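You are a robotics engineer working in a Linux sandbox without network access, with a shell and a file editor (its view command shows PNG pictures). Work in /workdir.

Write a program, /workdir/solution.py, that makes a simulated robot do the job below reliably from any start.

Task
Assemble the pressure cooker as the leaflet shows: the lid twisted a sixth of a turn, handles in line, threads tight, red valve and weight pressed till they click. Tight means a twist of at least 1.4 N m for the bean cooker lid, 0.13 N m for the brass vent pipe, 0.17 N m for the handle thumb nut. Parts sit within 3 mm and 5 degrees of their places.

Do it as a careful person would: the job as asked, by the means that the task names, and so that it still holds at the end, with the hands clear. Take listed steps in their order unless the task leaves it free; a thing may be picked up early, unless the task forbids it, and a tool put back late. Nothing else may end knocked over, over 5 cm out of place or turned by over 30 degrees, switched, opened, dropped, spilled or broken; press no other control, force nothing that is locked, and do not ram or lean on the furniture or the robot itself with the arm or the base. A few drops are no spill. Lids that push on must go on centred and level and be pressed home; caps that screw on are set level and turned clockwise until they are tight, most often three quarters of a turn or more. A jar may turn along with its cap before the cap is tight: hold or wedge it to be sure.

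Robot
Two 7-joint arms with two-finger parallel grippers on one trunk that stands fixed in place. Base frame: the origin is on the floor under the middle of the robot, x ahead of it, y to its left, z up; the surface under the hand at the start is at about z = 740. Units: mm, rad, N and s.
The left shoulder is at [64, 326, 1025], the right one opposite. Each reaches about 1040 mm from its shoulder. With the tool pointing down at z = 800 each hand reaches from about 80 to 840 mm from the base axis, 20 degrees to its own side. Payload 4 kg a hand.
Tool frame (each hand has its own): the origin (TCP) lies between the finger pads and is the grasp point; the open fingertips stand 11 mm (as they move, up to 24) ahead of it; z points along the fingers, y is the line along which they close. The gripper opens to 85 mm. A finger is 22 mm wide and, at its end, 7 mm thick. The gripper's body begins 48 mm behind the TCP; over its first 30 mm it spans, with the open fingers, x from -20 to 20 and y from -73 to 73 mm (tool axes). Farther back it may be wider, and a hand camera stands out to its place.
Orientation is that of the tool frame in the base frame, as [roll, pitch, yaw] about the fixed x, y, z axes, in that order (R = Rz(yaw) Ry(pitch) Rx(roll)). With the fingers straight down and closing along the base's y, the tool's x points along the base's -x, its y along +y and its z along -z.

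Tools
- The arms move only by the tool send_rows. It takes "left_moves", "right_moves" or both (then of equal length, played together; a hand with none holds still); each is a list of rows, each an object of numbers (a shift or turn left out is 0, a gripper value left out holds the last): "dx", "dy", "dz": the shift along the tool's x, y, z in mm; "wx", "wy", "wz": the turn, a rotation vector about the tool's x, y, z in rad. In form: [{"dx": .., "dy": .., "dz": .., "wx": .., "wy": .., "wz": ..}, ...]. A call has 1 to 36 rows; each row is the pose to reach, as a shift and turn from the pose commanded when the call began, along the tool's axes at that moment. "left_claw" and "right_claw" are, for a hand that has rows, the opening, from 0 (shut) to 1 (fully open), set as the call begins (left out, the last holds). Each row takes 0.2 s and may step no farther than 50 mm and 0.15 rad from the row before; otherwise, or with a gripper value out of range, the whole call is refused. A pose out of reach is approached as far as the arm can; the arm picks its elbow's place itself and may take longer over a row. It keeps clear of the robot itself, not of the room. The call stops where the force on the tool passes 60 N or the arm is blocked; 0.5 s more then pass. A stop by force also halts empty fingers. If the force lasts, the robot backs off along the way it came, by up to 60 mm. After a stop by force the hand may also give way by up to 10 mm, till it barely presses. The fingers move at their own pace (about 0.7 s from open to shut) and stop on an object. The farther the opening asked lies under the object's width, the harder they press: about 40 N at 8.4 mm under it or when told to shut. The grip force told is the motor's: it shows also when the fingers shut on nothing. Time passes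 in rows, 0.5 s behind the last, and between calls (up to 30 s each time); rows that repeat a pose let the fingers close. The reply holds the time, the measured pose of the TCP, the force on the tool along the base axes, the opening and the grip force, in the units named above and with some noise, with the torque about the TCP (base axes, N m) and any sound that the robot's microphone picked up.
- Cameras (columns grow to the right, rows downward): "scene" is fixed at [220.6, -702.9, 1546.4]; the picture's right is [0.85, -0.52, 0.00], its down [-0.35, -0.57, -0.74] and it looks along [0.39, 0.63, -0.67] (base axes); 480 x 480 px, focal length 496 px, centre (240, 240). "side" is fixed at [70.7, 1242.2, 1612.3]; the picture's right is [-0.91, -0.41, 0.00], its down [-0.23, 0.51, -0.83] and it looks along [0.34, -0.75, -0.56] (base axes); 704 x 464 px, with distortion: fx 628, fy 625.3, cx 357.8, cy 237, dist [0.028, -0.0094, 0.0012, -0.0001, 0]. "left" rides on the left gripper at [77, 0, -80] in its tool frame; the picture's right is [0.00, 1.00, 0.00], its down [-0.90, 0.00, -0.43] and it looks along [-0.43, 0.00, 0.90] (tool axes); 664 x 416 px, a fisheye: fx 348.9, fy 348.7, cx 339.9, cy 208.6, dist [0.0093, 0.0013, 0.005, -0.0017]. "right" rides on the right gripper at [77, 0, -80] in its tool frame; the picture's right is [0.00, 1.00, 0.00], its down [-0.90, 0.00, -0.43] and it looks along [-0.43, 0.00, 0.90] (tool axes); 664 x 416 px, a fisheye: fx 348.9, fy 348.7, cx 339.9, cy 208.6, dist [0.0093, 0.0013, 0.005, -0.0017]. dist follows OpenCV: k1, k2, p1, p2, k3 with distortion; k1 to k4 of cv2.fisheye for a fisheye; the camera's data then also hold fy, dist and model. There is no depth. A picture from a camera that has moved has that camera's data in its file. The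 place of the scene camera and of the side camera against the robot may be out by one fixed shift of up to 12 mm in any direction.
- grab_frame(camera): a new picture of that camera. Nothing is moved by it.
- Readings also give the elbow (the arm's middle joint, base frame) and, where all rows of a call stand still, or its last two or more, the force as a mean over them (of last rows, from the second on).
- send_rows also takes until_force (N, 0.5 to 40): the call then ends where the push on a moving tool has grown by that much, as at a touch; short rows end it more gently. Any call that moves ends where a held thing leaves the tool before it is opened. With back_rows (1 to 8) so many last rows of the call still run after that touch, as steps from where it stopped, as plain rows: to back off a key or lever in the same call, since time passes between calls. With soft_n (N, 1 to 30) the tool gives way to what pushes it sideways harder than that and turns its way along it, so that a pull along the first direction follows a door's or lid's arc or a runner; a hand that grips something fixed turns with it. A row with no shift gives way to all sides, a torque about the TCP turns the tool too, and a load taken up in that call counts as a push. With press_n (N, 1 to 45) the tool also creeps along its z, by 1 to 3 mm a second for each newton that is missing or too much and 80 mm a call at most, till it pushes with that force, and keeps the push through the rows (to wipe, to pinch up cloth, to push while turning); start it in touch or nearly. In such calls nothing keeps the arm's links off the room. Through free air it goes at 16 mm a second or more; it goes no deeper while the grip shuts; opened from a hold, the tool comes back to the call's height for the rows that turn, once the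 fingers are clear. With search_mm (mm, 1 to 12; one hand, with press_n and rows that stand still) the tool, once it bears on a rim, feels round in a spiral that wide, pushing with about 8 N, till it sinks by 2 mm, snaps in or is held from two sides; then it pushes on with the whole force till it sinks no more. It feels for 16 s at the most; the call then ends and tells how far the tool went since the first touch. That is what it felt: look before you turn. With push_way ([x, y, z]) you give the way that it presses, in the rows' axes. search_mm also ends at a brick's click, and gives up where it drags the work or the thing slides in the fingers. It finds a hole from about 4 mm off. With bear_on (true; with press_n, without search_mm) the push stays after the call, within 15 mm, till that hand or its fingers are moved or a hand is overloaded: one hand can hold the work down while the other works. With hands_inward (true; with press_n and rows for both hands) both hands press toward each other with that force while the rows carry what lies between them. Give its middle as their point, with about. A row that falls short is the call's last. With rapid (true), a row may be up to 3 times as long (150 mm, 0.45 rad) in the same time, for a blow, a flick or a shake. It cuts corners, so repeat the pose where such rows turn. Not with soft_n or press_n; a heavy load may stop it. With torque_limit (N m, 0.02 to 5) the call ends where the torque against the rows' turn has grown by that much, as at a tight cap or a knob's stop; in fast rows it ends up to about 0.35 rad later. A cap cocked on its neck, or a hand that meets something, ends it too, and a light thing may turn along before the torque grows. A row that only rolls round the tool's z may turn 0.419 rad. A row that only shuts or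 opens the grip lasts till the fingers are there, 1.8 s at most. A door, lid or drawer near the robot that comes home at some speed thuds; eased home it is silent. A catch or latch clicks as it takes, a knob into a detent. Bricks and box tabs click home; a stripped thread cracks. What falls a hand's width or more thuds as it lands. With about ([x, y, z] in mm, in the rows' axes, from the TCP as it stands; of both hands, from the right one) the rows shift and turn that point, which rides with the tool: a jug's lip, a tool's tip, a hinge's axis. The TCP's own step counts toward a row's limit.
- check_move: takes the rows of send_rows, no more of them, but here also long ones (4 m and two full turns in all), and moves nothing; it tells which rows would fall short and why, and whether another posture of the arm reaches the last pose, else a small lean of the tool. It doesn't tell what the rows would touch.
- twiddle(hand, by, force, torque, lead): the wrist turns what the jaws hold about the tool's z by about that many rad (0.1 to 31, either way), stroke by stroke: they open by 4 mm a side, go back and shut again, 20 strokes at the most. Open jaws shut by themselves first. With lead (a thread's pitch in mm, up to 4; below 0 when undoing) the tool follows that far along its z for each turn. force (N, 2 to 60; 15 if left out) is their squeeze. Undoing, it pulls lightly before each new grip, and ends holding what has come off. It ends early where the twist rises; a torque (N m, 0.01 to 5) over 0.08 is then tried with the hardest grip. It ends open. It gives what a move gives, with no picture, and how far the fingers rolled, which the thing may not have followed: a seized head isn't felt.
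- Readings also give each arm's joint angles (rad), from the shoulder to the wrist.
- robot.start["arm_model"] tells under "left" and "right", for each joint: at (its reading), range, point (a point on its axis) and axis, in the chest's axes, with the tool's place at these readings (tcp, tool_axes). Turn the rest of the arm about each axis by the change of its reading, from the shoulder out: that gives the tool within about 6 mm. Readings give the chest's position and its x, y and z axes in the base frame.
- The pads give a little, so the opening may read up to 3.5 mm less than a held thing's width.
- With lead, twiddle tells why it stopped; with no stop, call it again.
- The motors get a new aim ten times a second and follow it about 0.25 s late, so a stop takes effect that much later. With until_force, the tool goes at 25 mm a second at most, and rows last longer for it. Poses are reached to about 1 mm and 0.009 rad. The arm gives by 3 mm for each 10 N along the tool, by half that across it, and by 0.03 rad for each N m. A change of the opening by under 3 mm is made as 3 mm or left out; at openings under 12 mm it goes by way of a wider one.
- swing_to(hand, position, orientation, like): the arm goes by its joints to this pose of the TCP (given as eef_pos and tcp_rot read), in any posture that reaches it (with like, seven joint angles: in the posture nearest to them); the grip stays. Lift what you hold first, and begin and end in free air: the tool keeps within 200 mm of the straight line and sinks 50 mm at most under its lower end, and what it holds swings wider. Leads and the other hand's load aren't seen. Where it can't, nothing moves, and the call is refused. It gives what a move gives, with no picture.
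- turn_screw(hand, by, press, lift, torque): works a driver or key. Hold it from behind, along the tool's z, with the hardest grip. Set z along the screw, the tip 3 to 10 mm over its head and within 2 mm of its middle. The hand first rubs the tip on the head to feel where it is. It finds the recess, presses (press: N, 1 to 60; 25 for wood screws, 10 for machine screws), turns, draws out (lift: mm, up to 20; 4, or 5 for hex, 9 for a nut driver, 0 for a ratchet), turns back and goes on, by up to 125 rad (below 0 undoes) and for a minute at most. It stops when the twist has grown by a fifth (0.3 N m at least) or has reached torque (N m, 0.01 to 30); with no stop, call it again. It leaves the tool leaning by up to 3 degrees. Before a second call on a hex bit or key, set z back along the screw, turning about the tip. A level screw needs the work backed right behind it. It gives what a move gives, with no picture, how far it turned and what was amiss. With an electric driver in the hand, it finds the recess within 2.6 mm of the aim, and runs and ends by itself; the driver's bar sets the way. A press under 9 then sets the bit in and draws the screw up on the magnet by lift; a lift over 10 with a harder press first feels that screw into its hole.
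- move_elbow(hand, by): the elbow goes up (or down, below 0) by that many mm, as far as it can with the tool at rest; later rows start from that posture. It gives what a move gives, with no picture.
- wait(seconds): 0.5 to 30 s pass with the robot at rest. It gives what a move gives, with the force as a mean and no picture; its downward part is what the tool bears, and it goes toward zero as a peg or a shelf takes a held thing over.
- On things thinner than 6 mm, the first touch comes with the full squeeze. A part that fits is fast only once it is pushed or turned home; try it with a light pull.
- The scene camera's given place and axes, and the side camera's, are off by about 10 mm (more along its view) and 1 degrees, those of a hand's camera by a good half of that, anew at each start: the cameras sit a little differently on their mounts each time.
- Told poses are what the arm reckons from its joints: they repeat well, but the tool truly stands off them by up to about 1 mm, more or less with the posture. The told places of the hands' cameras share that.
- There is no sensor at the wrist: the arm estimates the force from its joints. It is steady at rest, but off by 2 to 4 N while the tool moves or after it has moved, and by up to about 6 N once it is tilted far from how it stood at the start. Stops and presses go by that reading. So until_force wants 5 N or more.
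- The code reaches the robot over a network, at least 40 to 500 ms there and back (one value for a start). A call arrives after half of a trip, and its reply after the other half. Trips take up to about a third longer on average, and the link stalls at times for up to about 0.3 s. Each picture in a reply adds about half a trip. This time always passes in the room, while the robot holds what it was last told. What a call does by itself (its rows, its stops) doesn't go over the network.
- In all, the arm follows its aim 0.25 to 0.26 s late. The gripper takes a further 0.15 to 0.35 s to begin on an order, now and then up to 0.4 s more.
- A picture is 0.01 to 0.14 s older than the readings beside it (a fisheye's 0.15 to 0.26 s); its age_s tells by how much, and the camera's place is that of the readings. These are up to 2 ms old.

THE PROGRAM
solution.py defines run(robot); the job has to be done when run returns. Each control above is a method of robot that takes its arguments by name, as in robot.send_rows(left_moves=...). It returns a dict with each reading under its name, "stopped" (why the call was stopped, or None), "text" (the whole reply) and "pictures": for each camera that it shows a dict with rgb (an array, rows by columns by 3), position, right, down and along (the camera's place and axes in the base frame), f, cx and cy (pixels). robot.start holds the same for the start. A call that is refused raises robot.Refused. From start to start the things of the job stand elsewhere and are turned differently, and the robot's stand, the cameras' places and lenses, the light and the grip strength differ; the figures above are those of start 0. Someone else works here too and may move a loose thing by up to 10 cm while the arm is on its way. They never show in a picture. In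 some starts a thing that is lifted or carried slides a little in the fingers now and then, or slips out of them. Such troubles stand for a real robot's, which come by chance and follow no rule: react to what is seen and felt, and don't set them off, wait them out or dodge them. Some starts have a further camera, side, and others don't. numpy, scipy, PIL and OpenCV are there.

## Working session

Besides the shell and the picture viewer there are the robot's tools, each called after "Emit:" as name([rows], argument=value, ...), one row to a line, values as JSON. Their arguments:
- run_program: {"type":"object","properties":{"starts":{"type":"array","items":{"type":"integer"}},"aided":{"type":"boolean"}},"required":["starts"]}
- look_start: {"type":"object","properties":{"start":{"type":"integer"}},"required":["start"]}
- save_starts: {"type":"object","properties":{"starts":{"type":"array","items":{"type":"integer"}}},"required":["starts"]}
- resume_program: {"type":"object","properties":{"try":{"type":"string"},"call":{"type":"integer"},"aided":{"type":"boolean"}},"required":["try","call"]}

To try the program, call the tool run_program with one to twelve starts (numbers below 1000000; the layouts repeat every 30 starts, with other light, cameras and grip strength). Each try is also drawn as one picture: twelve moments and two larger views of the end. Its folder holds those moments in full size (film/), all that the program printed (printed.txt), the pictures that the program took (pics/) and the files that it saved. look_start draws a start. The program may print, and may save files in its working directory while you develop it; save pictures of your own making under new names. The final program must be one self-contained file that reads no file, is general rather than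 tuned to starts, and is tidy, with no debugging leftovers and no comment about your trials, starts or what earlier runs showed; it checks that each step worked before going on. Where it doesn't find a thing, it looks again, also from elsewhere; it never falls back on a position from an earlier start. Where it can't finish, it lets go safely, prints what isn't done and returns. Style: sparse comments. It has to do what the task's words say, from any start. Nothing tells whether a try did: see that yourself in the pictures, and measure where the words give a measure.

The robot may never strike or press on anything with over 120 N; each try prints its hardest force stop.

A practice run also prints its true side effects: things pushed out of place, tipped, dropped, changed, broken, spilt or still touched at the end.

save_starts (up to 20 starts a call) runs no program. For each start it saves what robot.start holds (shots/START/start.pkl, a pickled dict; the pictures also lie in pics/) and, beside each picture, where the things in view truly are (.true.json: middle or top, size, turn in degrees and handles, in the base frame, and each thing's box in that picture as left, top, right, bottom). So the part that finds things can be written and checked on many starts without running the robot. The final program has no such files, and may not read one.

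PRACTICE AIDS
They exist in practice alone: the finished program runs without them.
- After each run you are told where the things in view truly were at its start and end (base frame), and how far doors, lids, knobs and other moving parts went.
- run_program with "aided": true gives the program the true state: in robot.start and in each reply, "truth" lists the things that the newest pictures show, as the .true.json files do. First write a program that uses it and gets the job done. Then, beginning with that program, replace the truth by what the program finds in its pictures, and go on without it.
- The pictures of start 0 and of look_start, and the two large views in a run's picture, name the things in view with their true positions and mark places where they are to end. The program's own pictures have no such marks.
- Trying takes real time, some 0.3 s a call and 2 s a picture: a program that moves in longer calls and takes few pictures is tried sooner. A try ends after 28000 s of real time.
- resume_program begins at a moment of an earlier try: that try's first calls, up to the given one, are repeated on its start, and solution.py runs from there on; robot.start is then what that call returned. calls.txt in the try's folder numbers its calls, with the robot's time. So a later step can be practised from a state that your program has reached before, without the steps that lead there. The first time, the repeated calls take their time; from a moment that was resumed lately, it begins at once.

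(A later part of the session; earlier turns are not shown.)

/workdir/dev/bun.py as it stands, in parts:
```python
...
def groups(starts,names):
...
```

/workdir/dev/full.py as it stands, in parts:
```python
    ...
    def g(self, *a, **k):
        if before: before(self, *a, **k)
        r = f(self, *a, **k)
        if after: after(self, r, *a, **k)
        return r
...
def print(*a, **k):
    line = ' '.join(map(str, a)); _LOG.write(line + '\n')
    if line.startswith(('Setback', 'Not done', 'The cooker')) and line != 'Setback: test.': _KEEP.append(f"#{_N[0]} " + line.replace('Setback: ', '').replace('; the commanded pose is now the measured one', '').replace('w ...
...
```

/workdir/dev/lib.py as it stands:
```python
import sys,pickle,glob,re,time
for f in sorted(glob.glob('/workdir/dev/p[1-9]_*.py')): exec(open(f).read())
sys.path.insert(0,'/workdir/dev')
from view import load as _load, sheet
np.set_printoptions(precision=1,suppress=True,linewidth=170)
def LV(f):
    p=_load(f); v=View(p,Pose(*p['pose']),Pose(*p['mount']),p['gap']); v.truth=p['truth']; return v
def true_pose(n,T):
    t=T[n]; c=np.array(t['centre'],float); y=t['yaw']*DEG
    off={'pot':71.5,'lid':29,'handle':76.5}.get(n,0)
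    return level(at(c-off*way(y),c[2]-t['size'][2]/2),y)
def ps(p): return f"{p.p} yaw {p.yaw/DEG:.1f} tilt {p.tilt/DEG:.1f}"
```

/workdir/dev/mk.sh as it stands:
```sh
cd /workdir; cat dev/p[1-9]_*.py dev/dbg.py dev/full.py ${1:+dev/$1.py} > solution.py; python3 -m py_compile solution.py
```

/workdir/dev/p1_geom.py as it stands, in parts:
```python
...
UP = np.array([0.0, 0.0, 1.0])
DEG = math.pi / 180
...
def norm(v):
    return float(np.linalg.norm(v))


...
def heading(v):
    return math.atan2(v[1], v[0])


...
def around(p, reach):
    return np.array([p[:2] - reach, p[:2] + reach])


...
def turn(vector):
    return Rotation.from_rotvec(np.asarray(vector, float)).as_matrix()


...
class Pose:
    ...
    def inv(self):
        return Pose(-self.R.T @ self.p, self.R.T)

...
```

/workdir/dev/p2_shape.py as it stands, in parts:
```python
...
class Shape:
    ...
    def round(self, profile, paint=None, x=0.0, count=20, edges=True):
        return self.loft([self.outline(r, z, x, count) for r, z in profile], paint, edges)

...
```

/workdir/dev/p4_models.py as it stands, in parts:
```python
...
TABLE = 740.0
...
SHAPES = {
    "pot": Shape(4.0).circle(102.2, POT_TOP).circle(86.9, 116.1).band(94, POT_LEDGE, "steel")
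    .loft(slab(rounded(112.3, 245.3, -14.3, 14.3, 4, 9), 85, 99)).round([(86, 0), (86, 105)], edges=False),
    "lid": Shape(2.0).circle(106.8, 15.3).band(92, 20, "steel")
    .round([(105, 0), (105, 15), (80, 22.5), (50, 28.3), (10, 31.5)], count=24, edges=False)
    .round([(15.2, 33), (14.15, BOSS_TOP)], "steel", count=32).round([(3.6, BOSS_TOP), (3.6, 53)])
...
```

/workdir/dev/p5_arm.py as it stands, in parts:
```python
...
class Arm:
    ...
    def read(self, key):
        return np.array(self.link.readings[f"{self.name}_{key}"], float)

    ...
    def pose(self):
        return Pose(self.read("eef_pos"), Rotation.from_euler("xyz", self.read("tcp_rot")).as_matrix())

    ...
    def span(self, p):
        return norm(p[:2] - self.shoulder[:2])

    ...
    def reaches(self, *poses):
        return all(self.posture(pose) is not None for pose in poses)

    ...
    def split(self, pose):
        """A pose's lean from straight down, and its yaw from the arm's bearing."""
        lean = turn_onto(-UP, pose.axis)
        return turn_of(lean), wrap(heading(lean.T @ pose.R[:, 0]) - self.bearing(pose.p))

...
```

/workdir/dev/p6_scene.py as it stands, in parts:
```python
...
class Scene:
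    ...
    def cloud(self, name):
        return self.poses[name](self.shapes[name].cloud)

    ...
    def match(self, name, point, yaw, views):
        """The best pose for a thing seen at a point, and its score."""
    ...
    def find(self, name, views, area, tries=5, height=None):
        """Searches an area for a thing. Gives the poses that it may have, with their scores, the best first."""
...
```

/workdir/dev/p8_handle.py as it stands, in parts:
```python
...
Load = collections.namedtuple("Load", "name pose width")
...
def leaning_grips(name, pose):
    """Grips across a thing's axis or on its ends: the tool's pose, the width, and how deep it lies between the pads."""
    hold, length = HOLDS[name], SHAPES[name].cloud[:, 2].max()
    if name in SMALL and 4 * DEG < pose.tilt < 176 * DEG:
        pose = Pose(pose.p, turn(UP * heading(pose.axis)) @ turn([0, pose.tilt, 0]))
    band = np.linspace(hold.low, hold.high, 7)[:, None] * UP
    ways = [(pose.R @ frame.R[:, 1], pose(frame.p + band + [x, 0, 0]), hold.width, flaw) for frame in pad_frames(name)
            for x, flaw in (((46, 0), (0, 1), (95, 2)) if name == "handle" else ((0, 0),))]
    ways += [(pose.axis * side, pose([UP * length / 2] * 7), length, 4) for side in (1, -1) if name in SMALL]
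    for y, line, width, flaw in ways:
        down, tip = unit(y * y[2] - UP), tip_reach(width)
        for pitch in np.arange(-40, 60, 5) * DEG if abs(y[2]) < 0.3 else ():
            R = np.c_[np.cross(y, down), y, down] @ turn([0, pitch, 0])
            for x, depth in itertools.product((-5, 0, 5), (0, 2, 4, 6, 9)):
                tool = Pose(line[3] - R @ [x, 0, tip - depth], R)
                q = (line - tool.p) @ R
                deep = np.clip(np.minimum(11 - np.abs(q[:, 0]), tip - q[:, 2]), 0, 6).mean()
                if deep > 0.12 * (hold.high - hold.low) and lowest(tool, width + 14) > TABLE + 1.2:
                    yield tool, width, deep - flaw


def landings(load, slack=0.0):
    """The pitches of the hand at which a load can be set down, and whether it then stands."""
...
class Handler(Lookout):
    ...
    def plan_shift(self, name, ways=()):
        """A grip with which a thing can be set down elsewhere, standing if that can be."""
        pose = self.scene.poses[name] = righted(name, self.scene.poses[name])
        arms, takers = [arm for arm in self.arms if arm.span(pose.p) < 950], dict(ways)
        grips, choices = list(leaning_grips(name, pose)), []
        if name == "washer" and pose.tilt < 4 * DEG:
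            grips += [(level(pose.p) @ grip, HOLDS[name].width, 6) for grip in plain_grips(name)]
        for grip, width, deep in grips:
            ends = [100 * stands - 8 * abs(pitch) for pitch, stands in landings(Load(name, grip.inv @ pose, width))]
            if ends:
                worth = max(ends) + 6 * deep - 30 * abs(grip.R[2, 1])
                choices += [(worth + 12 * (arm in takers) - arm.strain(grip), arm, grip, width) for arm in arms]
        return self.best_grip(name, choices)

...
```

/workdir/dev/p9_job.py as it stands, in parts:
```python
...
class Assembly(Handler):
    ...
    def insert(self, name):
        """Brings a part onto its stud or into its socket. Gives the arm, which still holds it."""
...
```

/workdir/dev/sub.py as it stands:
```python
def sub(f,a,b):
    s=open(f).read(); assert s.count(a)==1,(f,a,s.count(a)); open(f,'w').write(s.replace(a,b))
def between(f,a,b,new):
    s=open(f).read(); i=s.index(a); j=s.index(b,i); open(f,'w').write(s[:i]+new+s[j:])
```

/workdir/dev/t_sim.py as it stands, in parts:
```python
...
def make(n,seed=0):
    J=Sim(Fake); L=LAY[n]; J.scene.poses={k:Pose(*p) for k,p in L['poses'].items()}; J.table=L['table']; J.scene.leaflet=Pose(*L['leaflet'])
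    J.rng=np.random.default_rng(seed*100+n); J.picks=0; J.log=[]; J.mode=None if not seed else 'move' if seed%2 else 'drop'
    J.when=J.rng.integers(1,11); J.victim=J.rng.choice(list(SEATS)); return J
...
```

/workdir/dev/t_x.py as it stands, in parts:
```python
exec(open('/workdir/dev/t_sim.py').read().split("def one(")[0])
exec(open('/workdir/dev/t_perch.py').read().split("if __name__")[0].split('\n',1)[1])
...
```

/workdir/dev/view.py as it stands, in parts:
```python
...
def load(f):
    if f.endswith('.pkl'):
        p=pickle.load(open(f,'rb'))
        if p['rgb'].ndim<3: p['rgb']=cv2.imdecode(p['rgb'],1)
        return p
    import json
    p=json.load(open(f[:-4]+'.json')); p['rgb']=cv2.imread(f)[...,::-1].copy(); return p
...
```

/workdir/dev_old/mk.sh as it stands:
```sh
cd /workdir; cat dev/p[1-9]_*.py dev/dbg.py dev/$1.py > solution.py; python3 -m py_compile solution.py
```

```bash
cd /workdir; W=190 S=1 dev/L 057 185 440 540 | head -40; W=200 dev/L 057 185 470 486
```

```text
   grip pipe right [ 439.4 -279.9  778.1] yaw 89.5 tilt 180.0 w19 o35 final False gap 21.6 held [-6.8  0.  18.4] yaw -10.2 tilt 90.5 [#441 t1127.0]
== put right [#442 t1129.1]
   examine pipe: [ 530.2 -485.9  749.6] yaw -138.6 tilt 89.3 err [3.8 1.6 0.7] [#455 t1157.6]
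   grip pipe right [ 518.2 -506.8  764. ] yaw 60.2 tilt 130.0 w19 o35 final False gap 21.9 held [ 4.3 -0.  28.6] yaw -179.9 tilt 140.7 [#461 t1169.1]
== put right [#462 t1171.1]
   examine pipe: [ 524.9 -510.2  740.2] yaw 151.2 tilt 0.0 err [-0.1 -0.2  0.2] [#475 t1200.9]
   grip pipe right [ 524.9 -510.2  767. ] yaw -13.8 tilt 180.0 w19 o35 final True gap 19.2 held [-0.3  0.  26.8] yaw -165.1 tilt 179.7 [#481 t1213.1]
Setback: the right arm was stopped: row 16: the held thing left the tool; the commanded pose is now the measured one.
== recover  [#483 t1219.4]
== mount pipe [#490 t1231.6]
   miss pipe 277.5 -160.7
   miss pipe 277.5 -160.7
== insert pipe [#490 t1231.6]
   examine pipe: NONE leads [] guess [ 548.2 -244.8  740. ] yaw -140.5 tilt 0.0 true c[635.0, 166.0, 10.0] s[19.0, 22.0, 36.0] yaw 117.0 [#496 t1251.7]
== sweep  [#496 t1251.7]
== sweep  [#514 t1282.9]
Setback: the pipe was not found.
== recover  [#532 t1319.2]
== mount pipe [#539 t1334.1]
   miss pipe inf inf
   miss pipe inf inf
== insert pipe [#539 t1334.1]
== sweep  [#539 t1334.1]
  #470 1192.3 send r {'claw': 1.0} p[525.1,-510.9,821.0] F[-0.7,0.0,-0.2] M[-0.25,0.15,-0.07] g85.2/0.1 
  #471 look right
  #472 1196.6 send r {'claw': 1.0} p[524.8,-510.1,820.5] F[-1.9,0.1,1.4] M[-0.15,0.02,-0.01] g85.2/0.2 
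  #473 look right
  #474 1200.9 send r {'claw': 1.0} p[525.4,-510.5,820.5] F[-1.3,-0.7,1.5] M[-0.01,0.04,0.07] g85.2/0.1 
  #475 look right
   examine pipe: [ 524.9 -510.2  740.2] yaw 151.2 tilt 0.0 err [-0.1 -0.2  0.2] [#475 t1200.9]
  #476 1206.5 send r {'claw': 0.41} p[524.6,-510.4,811.8] F[0.1,-0.7,0.7] M[0.08,-0.06,0.22] g35.2/0.1 
  #477 look right
  #478 1208.2 send r  p[524.8,-510.6,791.4] F[-0.3,-0.7,2.2] M[-0.07,0.17,0.19] g35.2/0.0 
  #479 1210.6 send r {'until_force': 9} p[525.2,-510.3,766.8] F[-1.5,0.8,1.9] M[-0.4,0.03,0.3] g35.2/0.0 
  #480 1212.0 send r {'claw': 0.0} p[525.4,-510.2,767.0] F[-0.8,0.4,1.3] M[-0.32,0.07,0.31] g19.2/39.0 
  #481 1213.1 send r  p[525.3,-510.2,767.0] F[-0.8,0.4,1.2] M[-0.31,0.07,0.33] g19.2/39.2 
   grip pipe right [ 524.9 -510.2  767. ] yaw -13.8 tilt 180.0 w19 o35 final True gap 19.2 held [-0.3  0.  26.8] yaw -165.1 tilt 179.7 [#481 t1213.1]
  #482 1215.2 send r  p[525.2,-510.2,812.0] F[-0.5,-0.9,-0.9] M[-0.15,0.11,0.22] g19.2/39.2 
  #483 1219.4 send r  p[548.5,-244.4,991.0] F[-0.6,-0.6,0.3] M[0.07,0.11,0.0] g0.0/30.3 heard: thud | row 16: the held thing left the tool; the commanded pose is now the measured one
Setback: the right arm was stopped: row 16: the held thing left the tool; the commanded pose is now the measured one.
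== recover  [#483 t1219.4]
  #484 1220.5 send l  p[430.0,460.0,1079.8] F[0.0,0.3,-0.9] M[-0.05,0.04,-0.05] g85.2/0.0 heard: thud,thud,thud
  #485 1221.7 send r  p[548.4,-244.5,991.0] F[0.3,-0.5,0.9] M[0.02,0.2,-0.02] g0.0/30.8 heard: thud
  #486 1223.0 send r {'claw': 0.35} p[548.4,-244.5,991.0] F[0.2,-0.5,0.8] M[0.01,0.19,0.01] g29.9/0.2 
```

```bash
cd /workdir; cat dev/t_sim.py; sed -n 1,25p dev/t_perch.py
```

```text
exec(open('/workdir/dev/lib.py').read())
from multiprocessing import Pool
import builtins
START=pickle.load(open(sorted(glob.glob('/workdir/shots/*/start.pkl'))[0],'rb'))
LAY=pickle.load(open('/workdir/dev/layouts.pkl','rb'))
class Fake: start=START
_pose=Arm.pose.fget
Arm.pose=property(lambda s: s.aim if hasattr(s,'aim') else _pose(s))
Arm.gap=property(lambda s: s.load.width if s.load else 40)
def _move(s,*g,**k): s.aim=g[-1]; return {'stopped':None}
Arm.move=_move; Arm.jaws=lambda s,o:o; Arm.rest=lambda s,*a,**k:None; Arm.swing=lambda s,p:None
def room_for(J,name,pose):
    c=pose(SHAPES[name].cloud); o=J.scene.points(name); o=o[o[:,2]<max(c[:,2].max(),TABLE+15)+2]
    m=middle(name,pose) if name!='pot' else pose.p
    pts=c[:,:2] if name in SMALL else m[None,:2]+[[-45,0]]
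    if (pts<J.table[0]+3).any() or (pts>J.table[1]+[50,-3]).any(): return False
    for n in ('pot','lid'):
        if n!=name and n in J.scene.poses and np.linalg.norm(c[:,:2]-J.scene.poses[n].p[:2],axis=1).min()<(90 if J.scene.poses[n].p[2]>800 or n=='pot' else 108): return False
    return nearest(c[::3,:2],o[:,:2])>4
class Sim(Assembly):
    def locate(s,name,*a,**k): return s.scene.poses[name]
    def travel(s,arm,goal,*a,**k): arm.aim=goal
    def check_load(s,arm): return arm.load.pose
    def reach_for(s,name,planner):
        s.picks+=1
        if s.picks==s.when and s.mode=='move':
            for _ in range(30):
                p=s.scene.poses[name]; q=(p+way(s.rng.uniform(0,7))*s.rng.uniform(30,100))
                if name in SMALL and p.tilt<1: q=level(q.p,q.yaw)
                if name in SMALL: q=q+UP*(TABLE-q(SHAPES[name].cloud)[:,2].min())
                if room_for(s,name,q): s.scene.poses[name]=q; s.log.append(f'MOVED {name}{q.p[:2].round()}'); break
        plan=planner()
        if s.picks>32: raise Trouble('too many')
        if plan is None: s.stuck.add(name); raise Trouble(f'no grip on {name}')
        plan.arm.aim=plan.grip; plan.arm.load=Load(name,plan.grip.inv@s.scene.poses.pop(name),plan.width)
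        s.log.append(plan.arm.name[0]+':'+name+('' if plan.final else '~'))
        return plan
    def release(s,arm,opening,pose):
        if arm.load.name in('pot','lid') and pose.p[2]>800 or arm.load.name=='pot': s.log.append(f'{pose.p[:2].round()}/{pose.yaw/DEG:.0f}')
        n=arm.load.name
        if n not in ('pot','lid'):
            a=pose.axis; to=UP*np.sign(a[2]) if abs(a[2])>0.9 or n not in ('pipe','valve','weight') else unit(at(a,0))
            pose=pose.turned(turn_of(turn_onto(a,to)),middle(n,pose)); pose=pose+UP*(TABLE-pose(SHAPES[n].cloud)[:,2].min())
            s.log.append(f'>{middle(n,pose)[:2].round()}' + ('' if pose.tilt<.1 else f'{pose.tilt/DEG:.0f}'))
        super().release(arm,opening,pose)
    def seal(s):
        arm=s.fetch('ring',seat_poses('ring',s.ready_pot())); arm.load=None
        s.scene.poses['ring']=s.scene.poses['pot']+UP*POT_LEDGE; s.scene.attach('ring','pot')
    def close(s):
        seat=s.ready_pot()@level(UP*LID_Z,LID_TURN); arm=s.fetch('lid',[seat]); arm.load=None
        s.scene.poses['lid']=s.scene.poses['pot']+UP*LID_Z; s.scene.attach('pot','lid')
    def mount(s,name):
        home=level([SEATS[name].x,0,SEATS[name].home])
        arm=s.fetch(name,seat_poses(name,s.ready_pot())); arm.load=None; lid=s.scene.poses['lid']
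        if s.mode=='drop' and name==s.victim:
            s.victim=None
            for _ in range(200):
                R=turn(UP*s.rng.uniform(0,7))@turn([0,s.rng.choice([0,90] if name in('pipe','valve','weight') else [0])*DEG,0])
                q=Pose(at(lid.p,TABLE)+way(s.rng.uniform(0,7))*s.rng.uniform(110,230),R); q=q+UP*(TABLE-q(SHAPES[name].cloud)[:,2].min())
                if room_for(s,name,q): break
            s.scene.poses[name]=q; s.log.append(f'DROP {name}{q.p[:2].round()}'); raise Trouble('dropped')
        s.scene.poses[name]=lid@home; s.scene.attach(name,'lid')
def make(n,seed=0):
    J=Sim(Fake); L=LAY[n]; J.scene.poses={k:Pose(*p) for k,p in L['poses'].items()}; J.table=L['table']; J.scene.leaflet=Pose(*L['leaflet'])
    J.rng=np.random.default_rng(seed*100+n); J.picks=0; J.log=[]; J.mode=None if not seed else 'move' if seed%2 else 'drop'
    J.when=J.rng.integers(1,11); J.victim=J.rng.choice(list(SEATS)); return J
def one(a):
    global print
    J=make(*a); t=time.time(); print=lambda x:J.log.append('!'+x[9:-1].replace('there is ','').replace('the ',''))
    ok=all(J.attempt(st) for st in [J.place_pot,J.seal,J.close]+[functools.partial(J.mount,n) for n in SEATS])
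    line=f"{a} {'ok' if ok else 'FAIL'} {time.time()-t:.0f}s {J.picks}"
    if not ok or VERB: line+=' '+' '.join(J.log).replace('. ',' ').replace('.]',']')[:VERB or 420]
    if not ok or VERB or J.picks>19: builtins.print(line,flush=True)
    return ok,J.picks,time.time()-t
VERB=0
if __name__=='__main__':
    VERB=int(sys.argv[1]); jobs=eval(sys.argv[2]); r=np.array(Pool(2).map(one,jobs,1)); builtins.print(len(r),r.mean(0).round(3).tolist(),r.max(0))
exec(open('/workdir/dev/lib.py').read())
def scene_of(T,but):
    S=Scene()
    for n in KINDS:
        if n in T and n!=but: S.poses[n]=true_pose(n,T)
    return S
if __name__=='__main__':
    d,name=sys.argv[1:3]
    for group in sys.argv[3:]:
        V=[LV(f'/workdir/runs/{d}/v{int(k):04d}.pkl') for k in group.split(',')]
        T=V[-1].truth; S=scene_of(T,name); t=time.time()
        print(group,T[name])
        for p,s in S.find_fallen(name,V,np.array(T[name]["centre"])+[30,-40,0]): print('  ',ps(p),round(s,2))
        print(time.time()-t)
```

```bash
cd /workdir; cat > /tmp/slips.py <<'EOF'
import glob,re,pickle,sys
import numpy as np
NM={}
for d in sorted(glob.glob('/workdir/runs/04[5-9]_*')+glob.glob('/workdir/runs/05[0-267]_*')):
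    try: L=open(d+'/log.txt').read().split('\n')
    except: continue
    name=None
    for i,l in enumerate(L):
        m=re.match(r'   grip (\w+) (\w+) \[ *([-\d.]+) +([-\d.]+) +([-\d.]+) *\].*final (\w+).*#(\d+) t([\d.]+)',l)
        if m: name=m[1]; g=np.array(m.groups()[2:5],float); n0=int(m[7]); t0=float(m[8]); fin=m[6]
        if l.startswith('  #') and 'left the tool' in l:
            m=re.match(r'  #(\d+) ([\d.]+) .*? p\[([-\d.,]+)\]',l); n=int(m[1]); p=np.array(m[3].split(','),float)
            fs=[f for f in sorted(glob.glob(d+'/v*.pkl')) if int(f[-8:-4])>n][:3]
            if not fs: continue
            T=pickle.load(open(fs[-1],'rb'))['truth']
            c=np.array(T[name]['centre']) if name in T else np.zeros(3)
            print(d[-12:],name[:6].ljust(6),fin[0],f'dt {float(m[2])-t0:4.1f} n{n-n0} h {p[2]-g[2]:4.0f} moved {np.linalg.norm((p-g)[:2]):4.0f} -> off {np.linalg.norm((c-p)[:2]):4.0f} z {c[2]:.0f}')
EOF
python3 /tmp/slips.py | sort -k2,2 -k8,8n
```

```text
051_start126 handle T dt  1.3 n1 h   40 moved    1 -> off   45 z 749
056_start168 handle F dt  1.7 n1 h   43 moved    1 -> off    6 z 749
051_start125 handle T dt  1.7 n1 h   45 moved    1 -> off   53 z 749
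057_start181 handle T dt  2.2 n1 h   45 moved    0 -> off   44 z 749
s/046_start6 handle T dt  1.7 n1 h   45 moved    0 -> off   47 z 749
051_start128 handle F dt  1.7 n1 h   46 moved    1 -> off    8 z 749
056_start172 handle F dt  1.6 n1 h   46 moved    1 -> off   10 z 749
/049_start16 handle T dt  3.4 n2 h  152 moved    1 -> off   44 z 749
056_start174 handle T dt  4.3 n3 h  161 moved    1 -> off   49 z 749
s/046_start1 lid    T dt 95.3 n49 h   36 moved  586 -> off  193 z 888
s/046_start5 lid    T dt  1.4 n1 h   38 moved    1 -> off   31 z 773
/046_start10 lid    T dt 102.4 n53 h  111 moved  527 -> off   45 z 888
/046_start11 lid    T dt 92.2 n51 h  114 moved  291 -> off   44 z 888
s/046_start6 lid    T dt 109.3 n53 h  115 moved  356 -> off   43 z 888
s/046_start9 lid    T dt 106.9 n52 h  115 moved  484 -> off   45 z 888
s/046_start1 lid    T dt  3.2 n2 h  130 moved   16 -> off   33 z 773
051_start125 lid    T dt  5.7 n2 h  185 moved  137 -> off   54 z 773
s/046_start5 nut    T dt  3.8 n2 h  159 moved    0 -> off   27 z 746
/049_start17 nut    T dt  5.9 n2 h  166 moved  389 -> off   46 z 746
056_start168 nut    T dt  6.5 n2 h  186 moved  299 -> off   81 z 746
057_start186 nut    T dt  6.2 n2 h  191 moved  252 -> off   39 z 756
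056_start165 pipe   F dt 12.6 n4 h   16 moved   18 -> off   16 z 758
057_start186 pipe   F dt  6.0 n3 h   16 moved    0 -> off   15 z 750
057_start186 pipe   F dt  3.9 n2 h   38 moved    1 -> off   58 z 750
/049_start22 pipe   F dt  1.4 n1 h   40 moved    7 -> off   29 z 750
057_start186 pipe   F dt  2.0 n1 h   45 moved    0 -> off   29 z 750
s/046_start6 pipe   F dt  8.6 n3 h   53 moved   15 -> off   41 z 750
051_start124 pipe   F dt  5.7 n2 h   56 moved   34 -> off   40 z 749
051_start128 pipe   T dt  4.9 n2 h  166 moved    0 -> off    1 z 758
057_start176 pipe   T dt  6.7 n2 h  205 moved  276 -> off  248 z 758
s/046_start1 pipe   T dt  5.2 n2 h  205 moved  154 -> off   45 z 758
057_start185 pipe   T dt  6.3 n2 h  224 moved  267 -> off  419 z 10
051_start127 pipe   T dt  5.6 n2 h  225 moved  160 -> off   42 z 758
057_start181 ring   T dt  1.5 n1 h   36 moved    1 -> off   91 z 745
057_start185 ring   T dt  1.3 n1 h   39 moved    0 -> off   90 z 745
s/046_start5 ring   T dt  4.2 n2 h  111 moved  109 -> off  114 z 745
057_start186 ring   T dt  4.6 n2 h  157 moved  151 -> off   70 z 750
051_start122 ring   T dt 21.9 n8 h  196 moved  405 -> off  117 z 861
s/046_start0 valve  F dt  8.5 n3 h   33 moved   18 -> off  137 z 750
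/046_start13 valve  F dt  1.5 n1 h   45 moved    0 -> off   16 z 750
s/046_start0 valve  F dt  5.7 n2 h   52 moved   10 -> off    7 z 749
056_start173 valve  T dt  3.9 n2 h   84 moved  103 -> off   22 z 749
/046_start13 valve  T dt 28.4 n9 h  137 moved  320 -> off   14 z 749
s/046_start0 washer T dt 74.8 n32 h  -13 moved  289 -> off   33 z 741
/048_start10 washer F dt 156.0 n76 h  -11 moved  341 -> off    7 z 741
057_start177 weight T dt  2.1 n1 h   45 moved    5 -> off  101 z 755
s/046_start1 weight F dt  1.7 n1 h   45 moved    1 -> off   14 z 755
051_start127 weight T dt  1.6 n1 h   46 moved    0 -> off    2 z 756
051_start125 weight F dt  4.1 n2 h   58 moved    3 -> off   22 z 756
/046_start12 weight T dt  5.1 n2 h  174 moved  134 -> off   43 z 758
s/046_start1 weight T dt  4.4 n2 h  176 moved   95 -> off  144 z 755
s/046_start6 weight F dt 287.9 n122 h  260 moved  117 -> off 1841 z 15
```

```bash
cd /workdir; export OMP_NUM_THREADS=1; cat > /tmp/r.py <<'EOF'
exec(open('/workdir/dev/t_sim.py').read().split("if __name__")[0])
J=make(6)
d='/workdir/runs/057_start186'
def views(d,n): return [LV(f) for f in [f for f in sorted(glob.glob(d+'/v*.pkl')) if int(f[-8:-4])<=n][-3:]]
for n in (557,577,596):
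    V=views(d,n); T=V[-1].truth; J.scene=Scene()
    for k in ('lid','board','weight'): J.scene.poses[k]=true_pose(k,T)
    r=J.scene.find('pipe',V,around(np.array(T['pipe']['centre']),18),2,750); pose=r[0][0]
    print(n,T['pipe'],ps(pose),heading(pose.axis)/DEG,'low',pose(SHAPES['pipe'].cloud)[:,2].min(), r[0][1])
    for dz in (0,1,2,3):
        p=pose+UP*dz; J.scene.poses['pipe']=p
        G=list(leaning_grips('pipe',p)); S=[(g,w,dp) for g,w,dp in G if any(s for _,s in landings(Load('pipe',g.inv@p,w)))]
        pl=J.plan_shift('pipe')
        print('  ',dz,len(G),len(S),sum(J.right.reaches(g,g+UP*25) for g,_,_ in S),sorted({(round(g.yaw/DEG),round(g.tilt/DEG),round(dp,1)) for g,_,dp in S})[:8],ps(pl.grip))
EOF
python3 /tmp/r.py
```

```text
557 {'name': 'brass vent pipe', 'centre': [713.0, -321.0, 749.0], 'size': [19.0, 22.0, 36.0], 'yaw': 4.0, 'tilt': 90, 'foot_top_z': [740.0, 759.0]} [ 695.  -321.2  747.8] yaw 100.0 tilt 90.2 3.6962166701310624 low 738.0808060316675 0.45860103
   0 460 0 0 [] [ 702.  -320.8  766.1] yaw 3.7 tilt 180.0
   1 566 2 0 [(-176, 125, np.float64(2.5)), (-176, 130, np.float64(2.5))] [ 702.  -320.8  767.1] yaw 3.7 tilt 180.0
   2 702 3 0 [(-176, 125, np.float64(2.5)), (-176, 130, np.float64(2.5)), (4, 145, np.float64(2.4))] [ 702.  -320.8  765.1] yaw 3.7 tilt 180.0
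   3 846 4 0 [(-176, 125, np.float64(2.5)), (-176, 130, np.float64(2.5)), (4, 140, np.float64(2.4)), (4, 145, np.float64(2.4))] [ 702.  -320.8  766.1] yaw 3.7 tilt 180.0
577 {'name': 'brass vent pipe', 'centre': [582.0, -531.0, 749.0], 'size': [19.0, 22.0, 36.0], 'yaw': -119.0, 'tilt': 90, 'foot_top_z': [740.0, 759.0]} [ 590.9 -515.3  747.4] yaw -85.7 tilt 89.5 -119.79477741991539 low 737.9120611274981 0.43440938
   0 448 0 0 [] [ 587.5 -521.4  765.8] yaw 60.2 tilt 180.0
   1 558 1 1 [(60, 130, np.float64(2.5))] [ 579.  -536.2  762.8] yaw 60.2 tilt 130.0
   2 688 3 3 [(-120, 145, np.float64(2.4)), (60, 125, np.float64(2.5)), (60, 130, np.float64(2.5))] [ 579.  -536.2  763.8] yaw 60.2 tilt 130.0
   3 802 5 5 [(-120, 140, np.float64(2.4)), (-120, 145, np.float64(2.4)), (60, 125, np.float64(2.5)), (60, 125, np.float64(3.5)), (60, 130, np.float64(2.5))] [ 579.2 -535.9  762.1] yaw 60.2 tilt 125.0
596 {'name': 'brass vent pipe', 'centre': [582.0, -531.0, 749.0], 'size': [19.0, 22.0, 36.0], 'yaw': -120.0, 'tilt': 90, 'foot_top_z': [740.0, 759.0]} [ 590.5 -514.8  747.5] yaw -144.5 tilt 89.5 -120.45722085011984 low 737.995334744416 0.44147423
   0 450 0 0 [] [ 587.  -520.9  765.9] yaw 59.5 tilt 180.0
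   1 558 1 1 [(60, 130, np.float64(2.5))] [ 578.3 -535.6  762.9] yaw 59.5 tilt 130.0
   2 692 3 3 [(-120, 145, np.float64(2.4)), (60, 125, np.float64(2.5)), (60, 130, np.float64(2.5))] [ 578.3 -535.6  763.9] yaw 59.5 tilt 130.0
   3 812 5 5 [(-120, 140, np.float64(2.4)), (-120, 145, np.float64(2.4)), (60, 125, np.float64(2.5)), (60, 125, np.float64(3.5)), (60, 130, np.float64(2.5))] [ 578.5 -535.2  762.2] yaw 59.5 tilt 125.0
```

```bash
cd /workdir/dev; export OMP_NUM_THREADS=1; cat > /tmp/ed.py <<'EOF'
import sys; sys.path.insert(0,'/workdir/dev')
from sub import *
sub('p8_handle.py', '''        arms, takers = [arm for arm in self.arms if arm.span(pose.p) < 950], dict(ways)
''', '''        pose += UP * max(0, TABLE - self.scene.cloud(name)[:, 2].min())
        arms, takers = [arm for arm in self.arms if arm.span(pose.p) < 950], dict(ways)
''')
sub('p8_handle.py', "(0, 2, 4, 6, 9)", "(0, 1, 2, 4, 6, 9)")
EOF
python3 /tmp/ed.py; cat p1_geom.py | sed -n 55,106p; cat > /tmp/r.py <<'EOF'
exec(open('/workdir/dev/t_sim.py').read().split("if __name__")[0])
J=make(6); J.scene=Scene(); rng=np.random.default_rng(0)
def one(a):
    name,tilt,hd=a; out=[]
    for k in range(14):
        R=turn(UP*hd*DEG)@turn([0,(tilt+rng.normal()*2.0)*DEG,0])@turn(UP*rng.uniform(0,7))
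        p=Pose([590,-500,0],R); p=p+UP*(TABLE-p(SHAPES[name].cloud)[:,2].min()+rng.uniform(-2.5,1.5)); J.scene.poses={name:p}
        t=time.time(); pl=J.plan_shift(name); t=time.time()-t
        ok=pl and any(s for _,s in landings(Load(name,pl.grip.inv@p,pl.width),1.5))
        out.append('-' if not pl else f"{'' if ok else 'X'}{180-pl.grip.tilt/DEG:.0f}")
    return f"{a} {' '.join(out)} {t:.1f}s"
for r in Pool(2).map(one,[('pipe',90,-120),('pipe',90,80),('pipe',108,-120),('pipe',108,80),('valve',90,-120),('valve',90,80),('valve',112,80),('valve',112,-120),('weight',90,-120),('weight',90,80),('weight',100,80),('weight',100,-120),('nut',90,80),('weight',180,0),('valve',180,0)]): print(r)
EOF
python3 /tmp/r.py
```

```text
def turn_of(R):
    return Rotation.from_matrix(R).as_rotvec()


def turn_onto(a, b):
    axis = np.cross(a, b)
    if norm(axis) < 1e-6:
        axis = np.cross(a, [1.0, 0.1, 0.0]) * 1e-6
    return turn(unit(axis) * math.atan2(norm(axis), np.dot(a, b)))


class Pose:
    def __init__(self, p=(0, 0, 0), R=None):
        self.p = np.array(p, float)
        self.R = np.eye(3) if R is None else np.array(R, float)

    def __call__(self, points):
        return np.asarray(points, float) @ self.R.T + self.p

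    def __matmul__(self, other):
        return Pose(self(other.p), self.R @ other.R)

    def __add__(self, shift):
        return Pose(self.p + shift, self.R)

    def __sub__(self, shift):
        return Pose(self.p - shift, self.R)

    @property
    def inv(self):
        return Pose(-self.R.T @ self.p, self.R.T)

    @property
    def yaw(self):
        return heading(self.R[:, 0])

    @property
    def axis(self):
        return self.R[:, 2]

    @property
    def tilt(self):
        return math.acos(np.clip(self.R[2, 2], -1, 1))

    def turned(self, vector, about=None):
        about = self.p if about is None else about
        R = turn(vector)
        return Pose(about + R @ (self.p - about), R @ self.R)


def level(p, yaw=0.0):
    return Pose(p, turn(UP * yaw))
('pipe', 90, -120) 50 35 55 35 30 55 50 55 35 35 35 35 35 55 0.2s
('pipe', 90, 80) 40 35 40 55 35 35 35 35 40 30 40 35 55 40 0.3s
('pipe', 108, -120) X0 X0 X5 X0 X0 X0 X0 X0 X0 X0 X0 X0 X5 X0 0.2s
('pipe', 108, 80) X0 X0 X0 X0 X5 X0 X0 X5 X0 X0 X0 X0 X0 X0 0.2s
('valve', 90, -120) 35 35 35 40 35 35 35 35 35 35 35 35 35 35 0.2s
('valve', 90, 80) 35 35 35 35 40 30 35 35 35 35 35 35 30 35 0.2s
('valve', 112, 80) X20 X20 X20 X25 X20 X20 X20 X20 X20 X20 X20 X20 X20 X20 0.2s
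('valve', 112, -120) X20 X20 X20 X20 X20 X15 X20 X20 X20 X20 X20 X20 X15 X20 0.2s
('weight', 90, -120) 35 40 35 35 40 35 35 35 35 40 40 35 35 35 0.4s
('weight', 90, 80) 35 35 40 35 35 35 35 40 35 40 35 30 35 40 0.4s
('weight', 100, 80) X0 X0 X0 X0 X0 X0 X0 X0 X0 X0 X0 X0 X0 X0 0.4s
('weight', 100, -120) X0 X0 X0 X0 X0 X0 X0 X0 X0 X0 X0 40 X0 X0 0.4s
('nut', 90, 80) 35 35 40 35 35 35 35 40 40 35 40 35 35 35 0.2s
('weight', 180, 0) X35 X35 X35 X35 X50 X30 X35 X35 X35 X35 X35 X35 X35 X50 1.0s
('valve', 180, 0) X30 X35 X35 X35 X30 X35 X35 X40 X40 X35 X40 X35 X35 X35 0.6s
```

```bash
cd /workdir; sh dev/mk.sh
```

```text
(no output)
```

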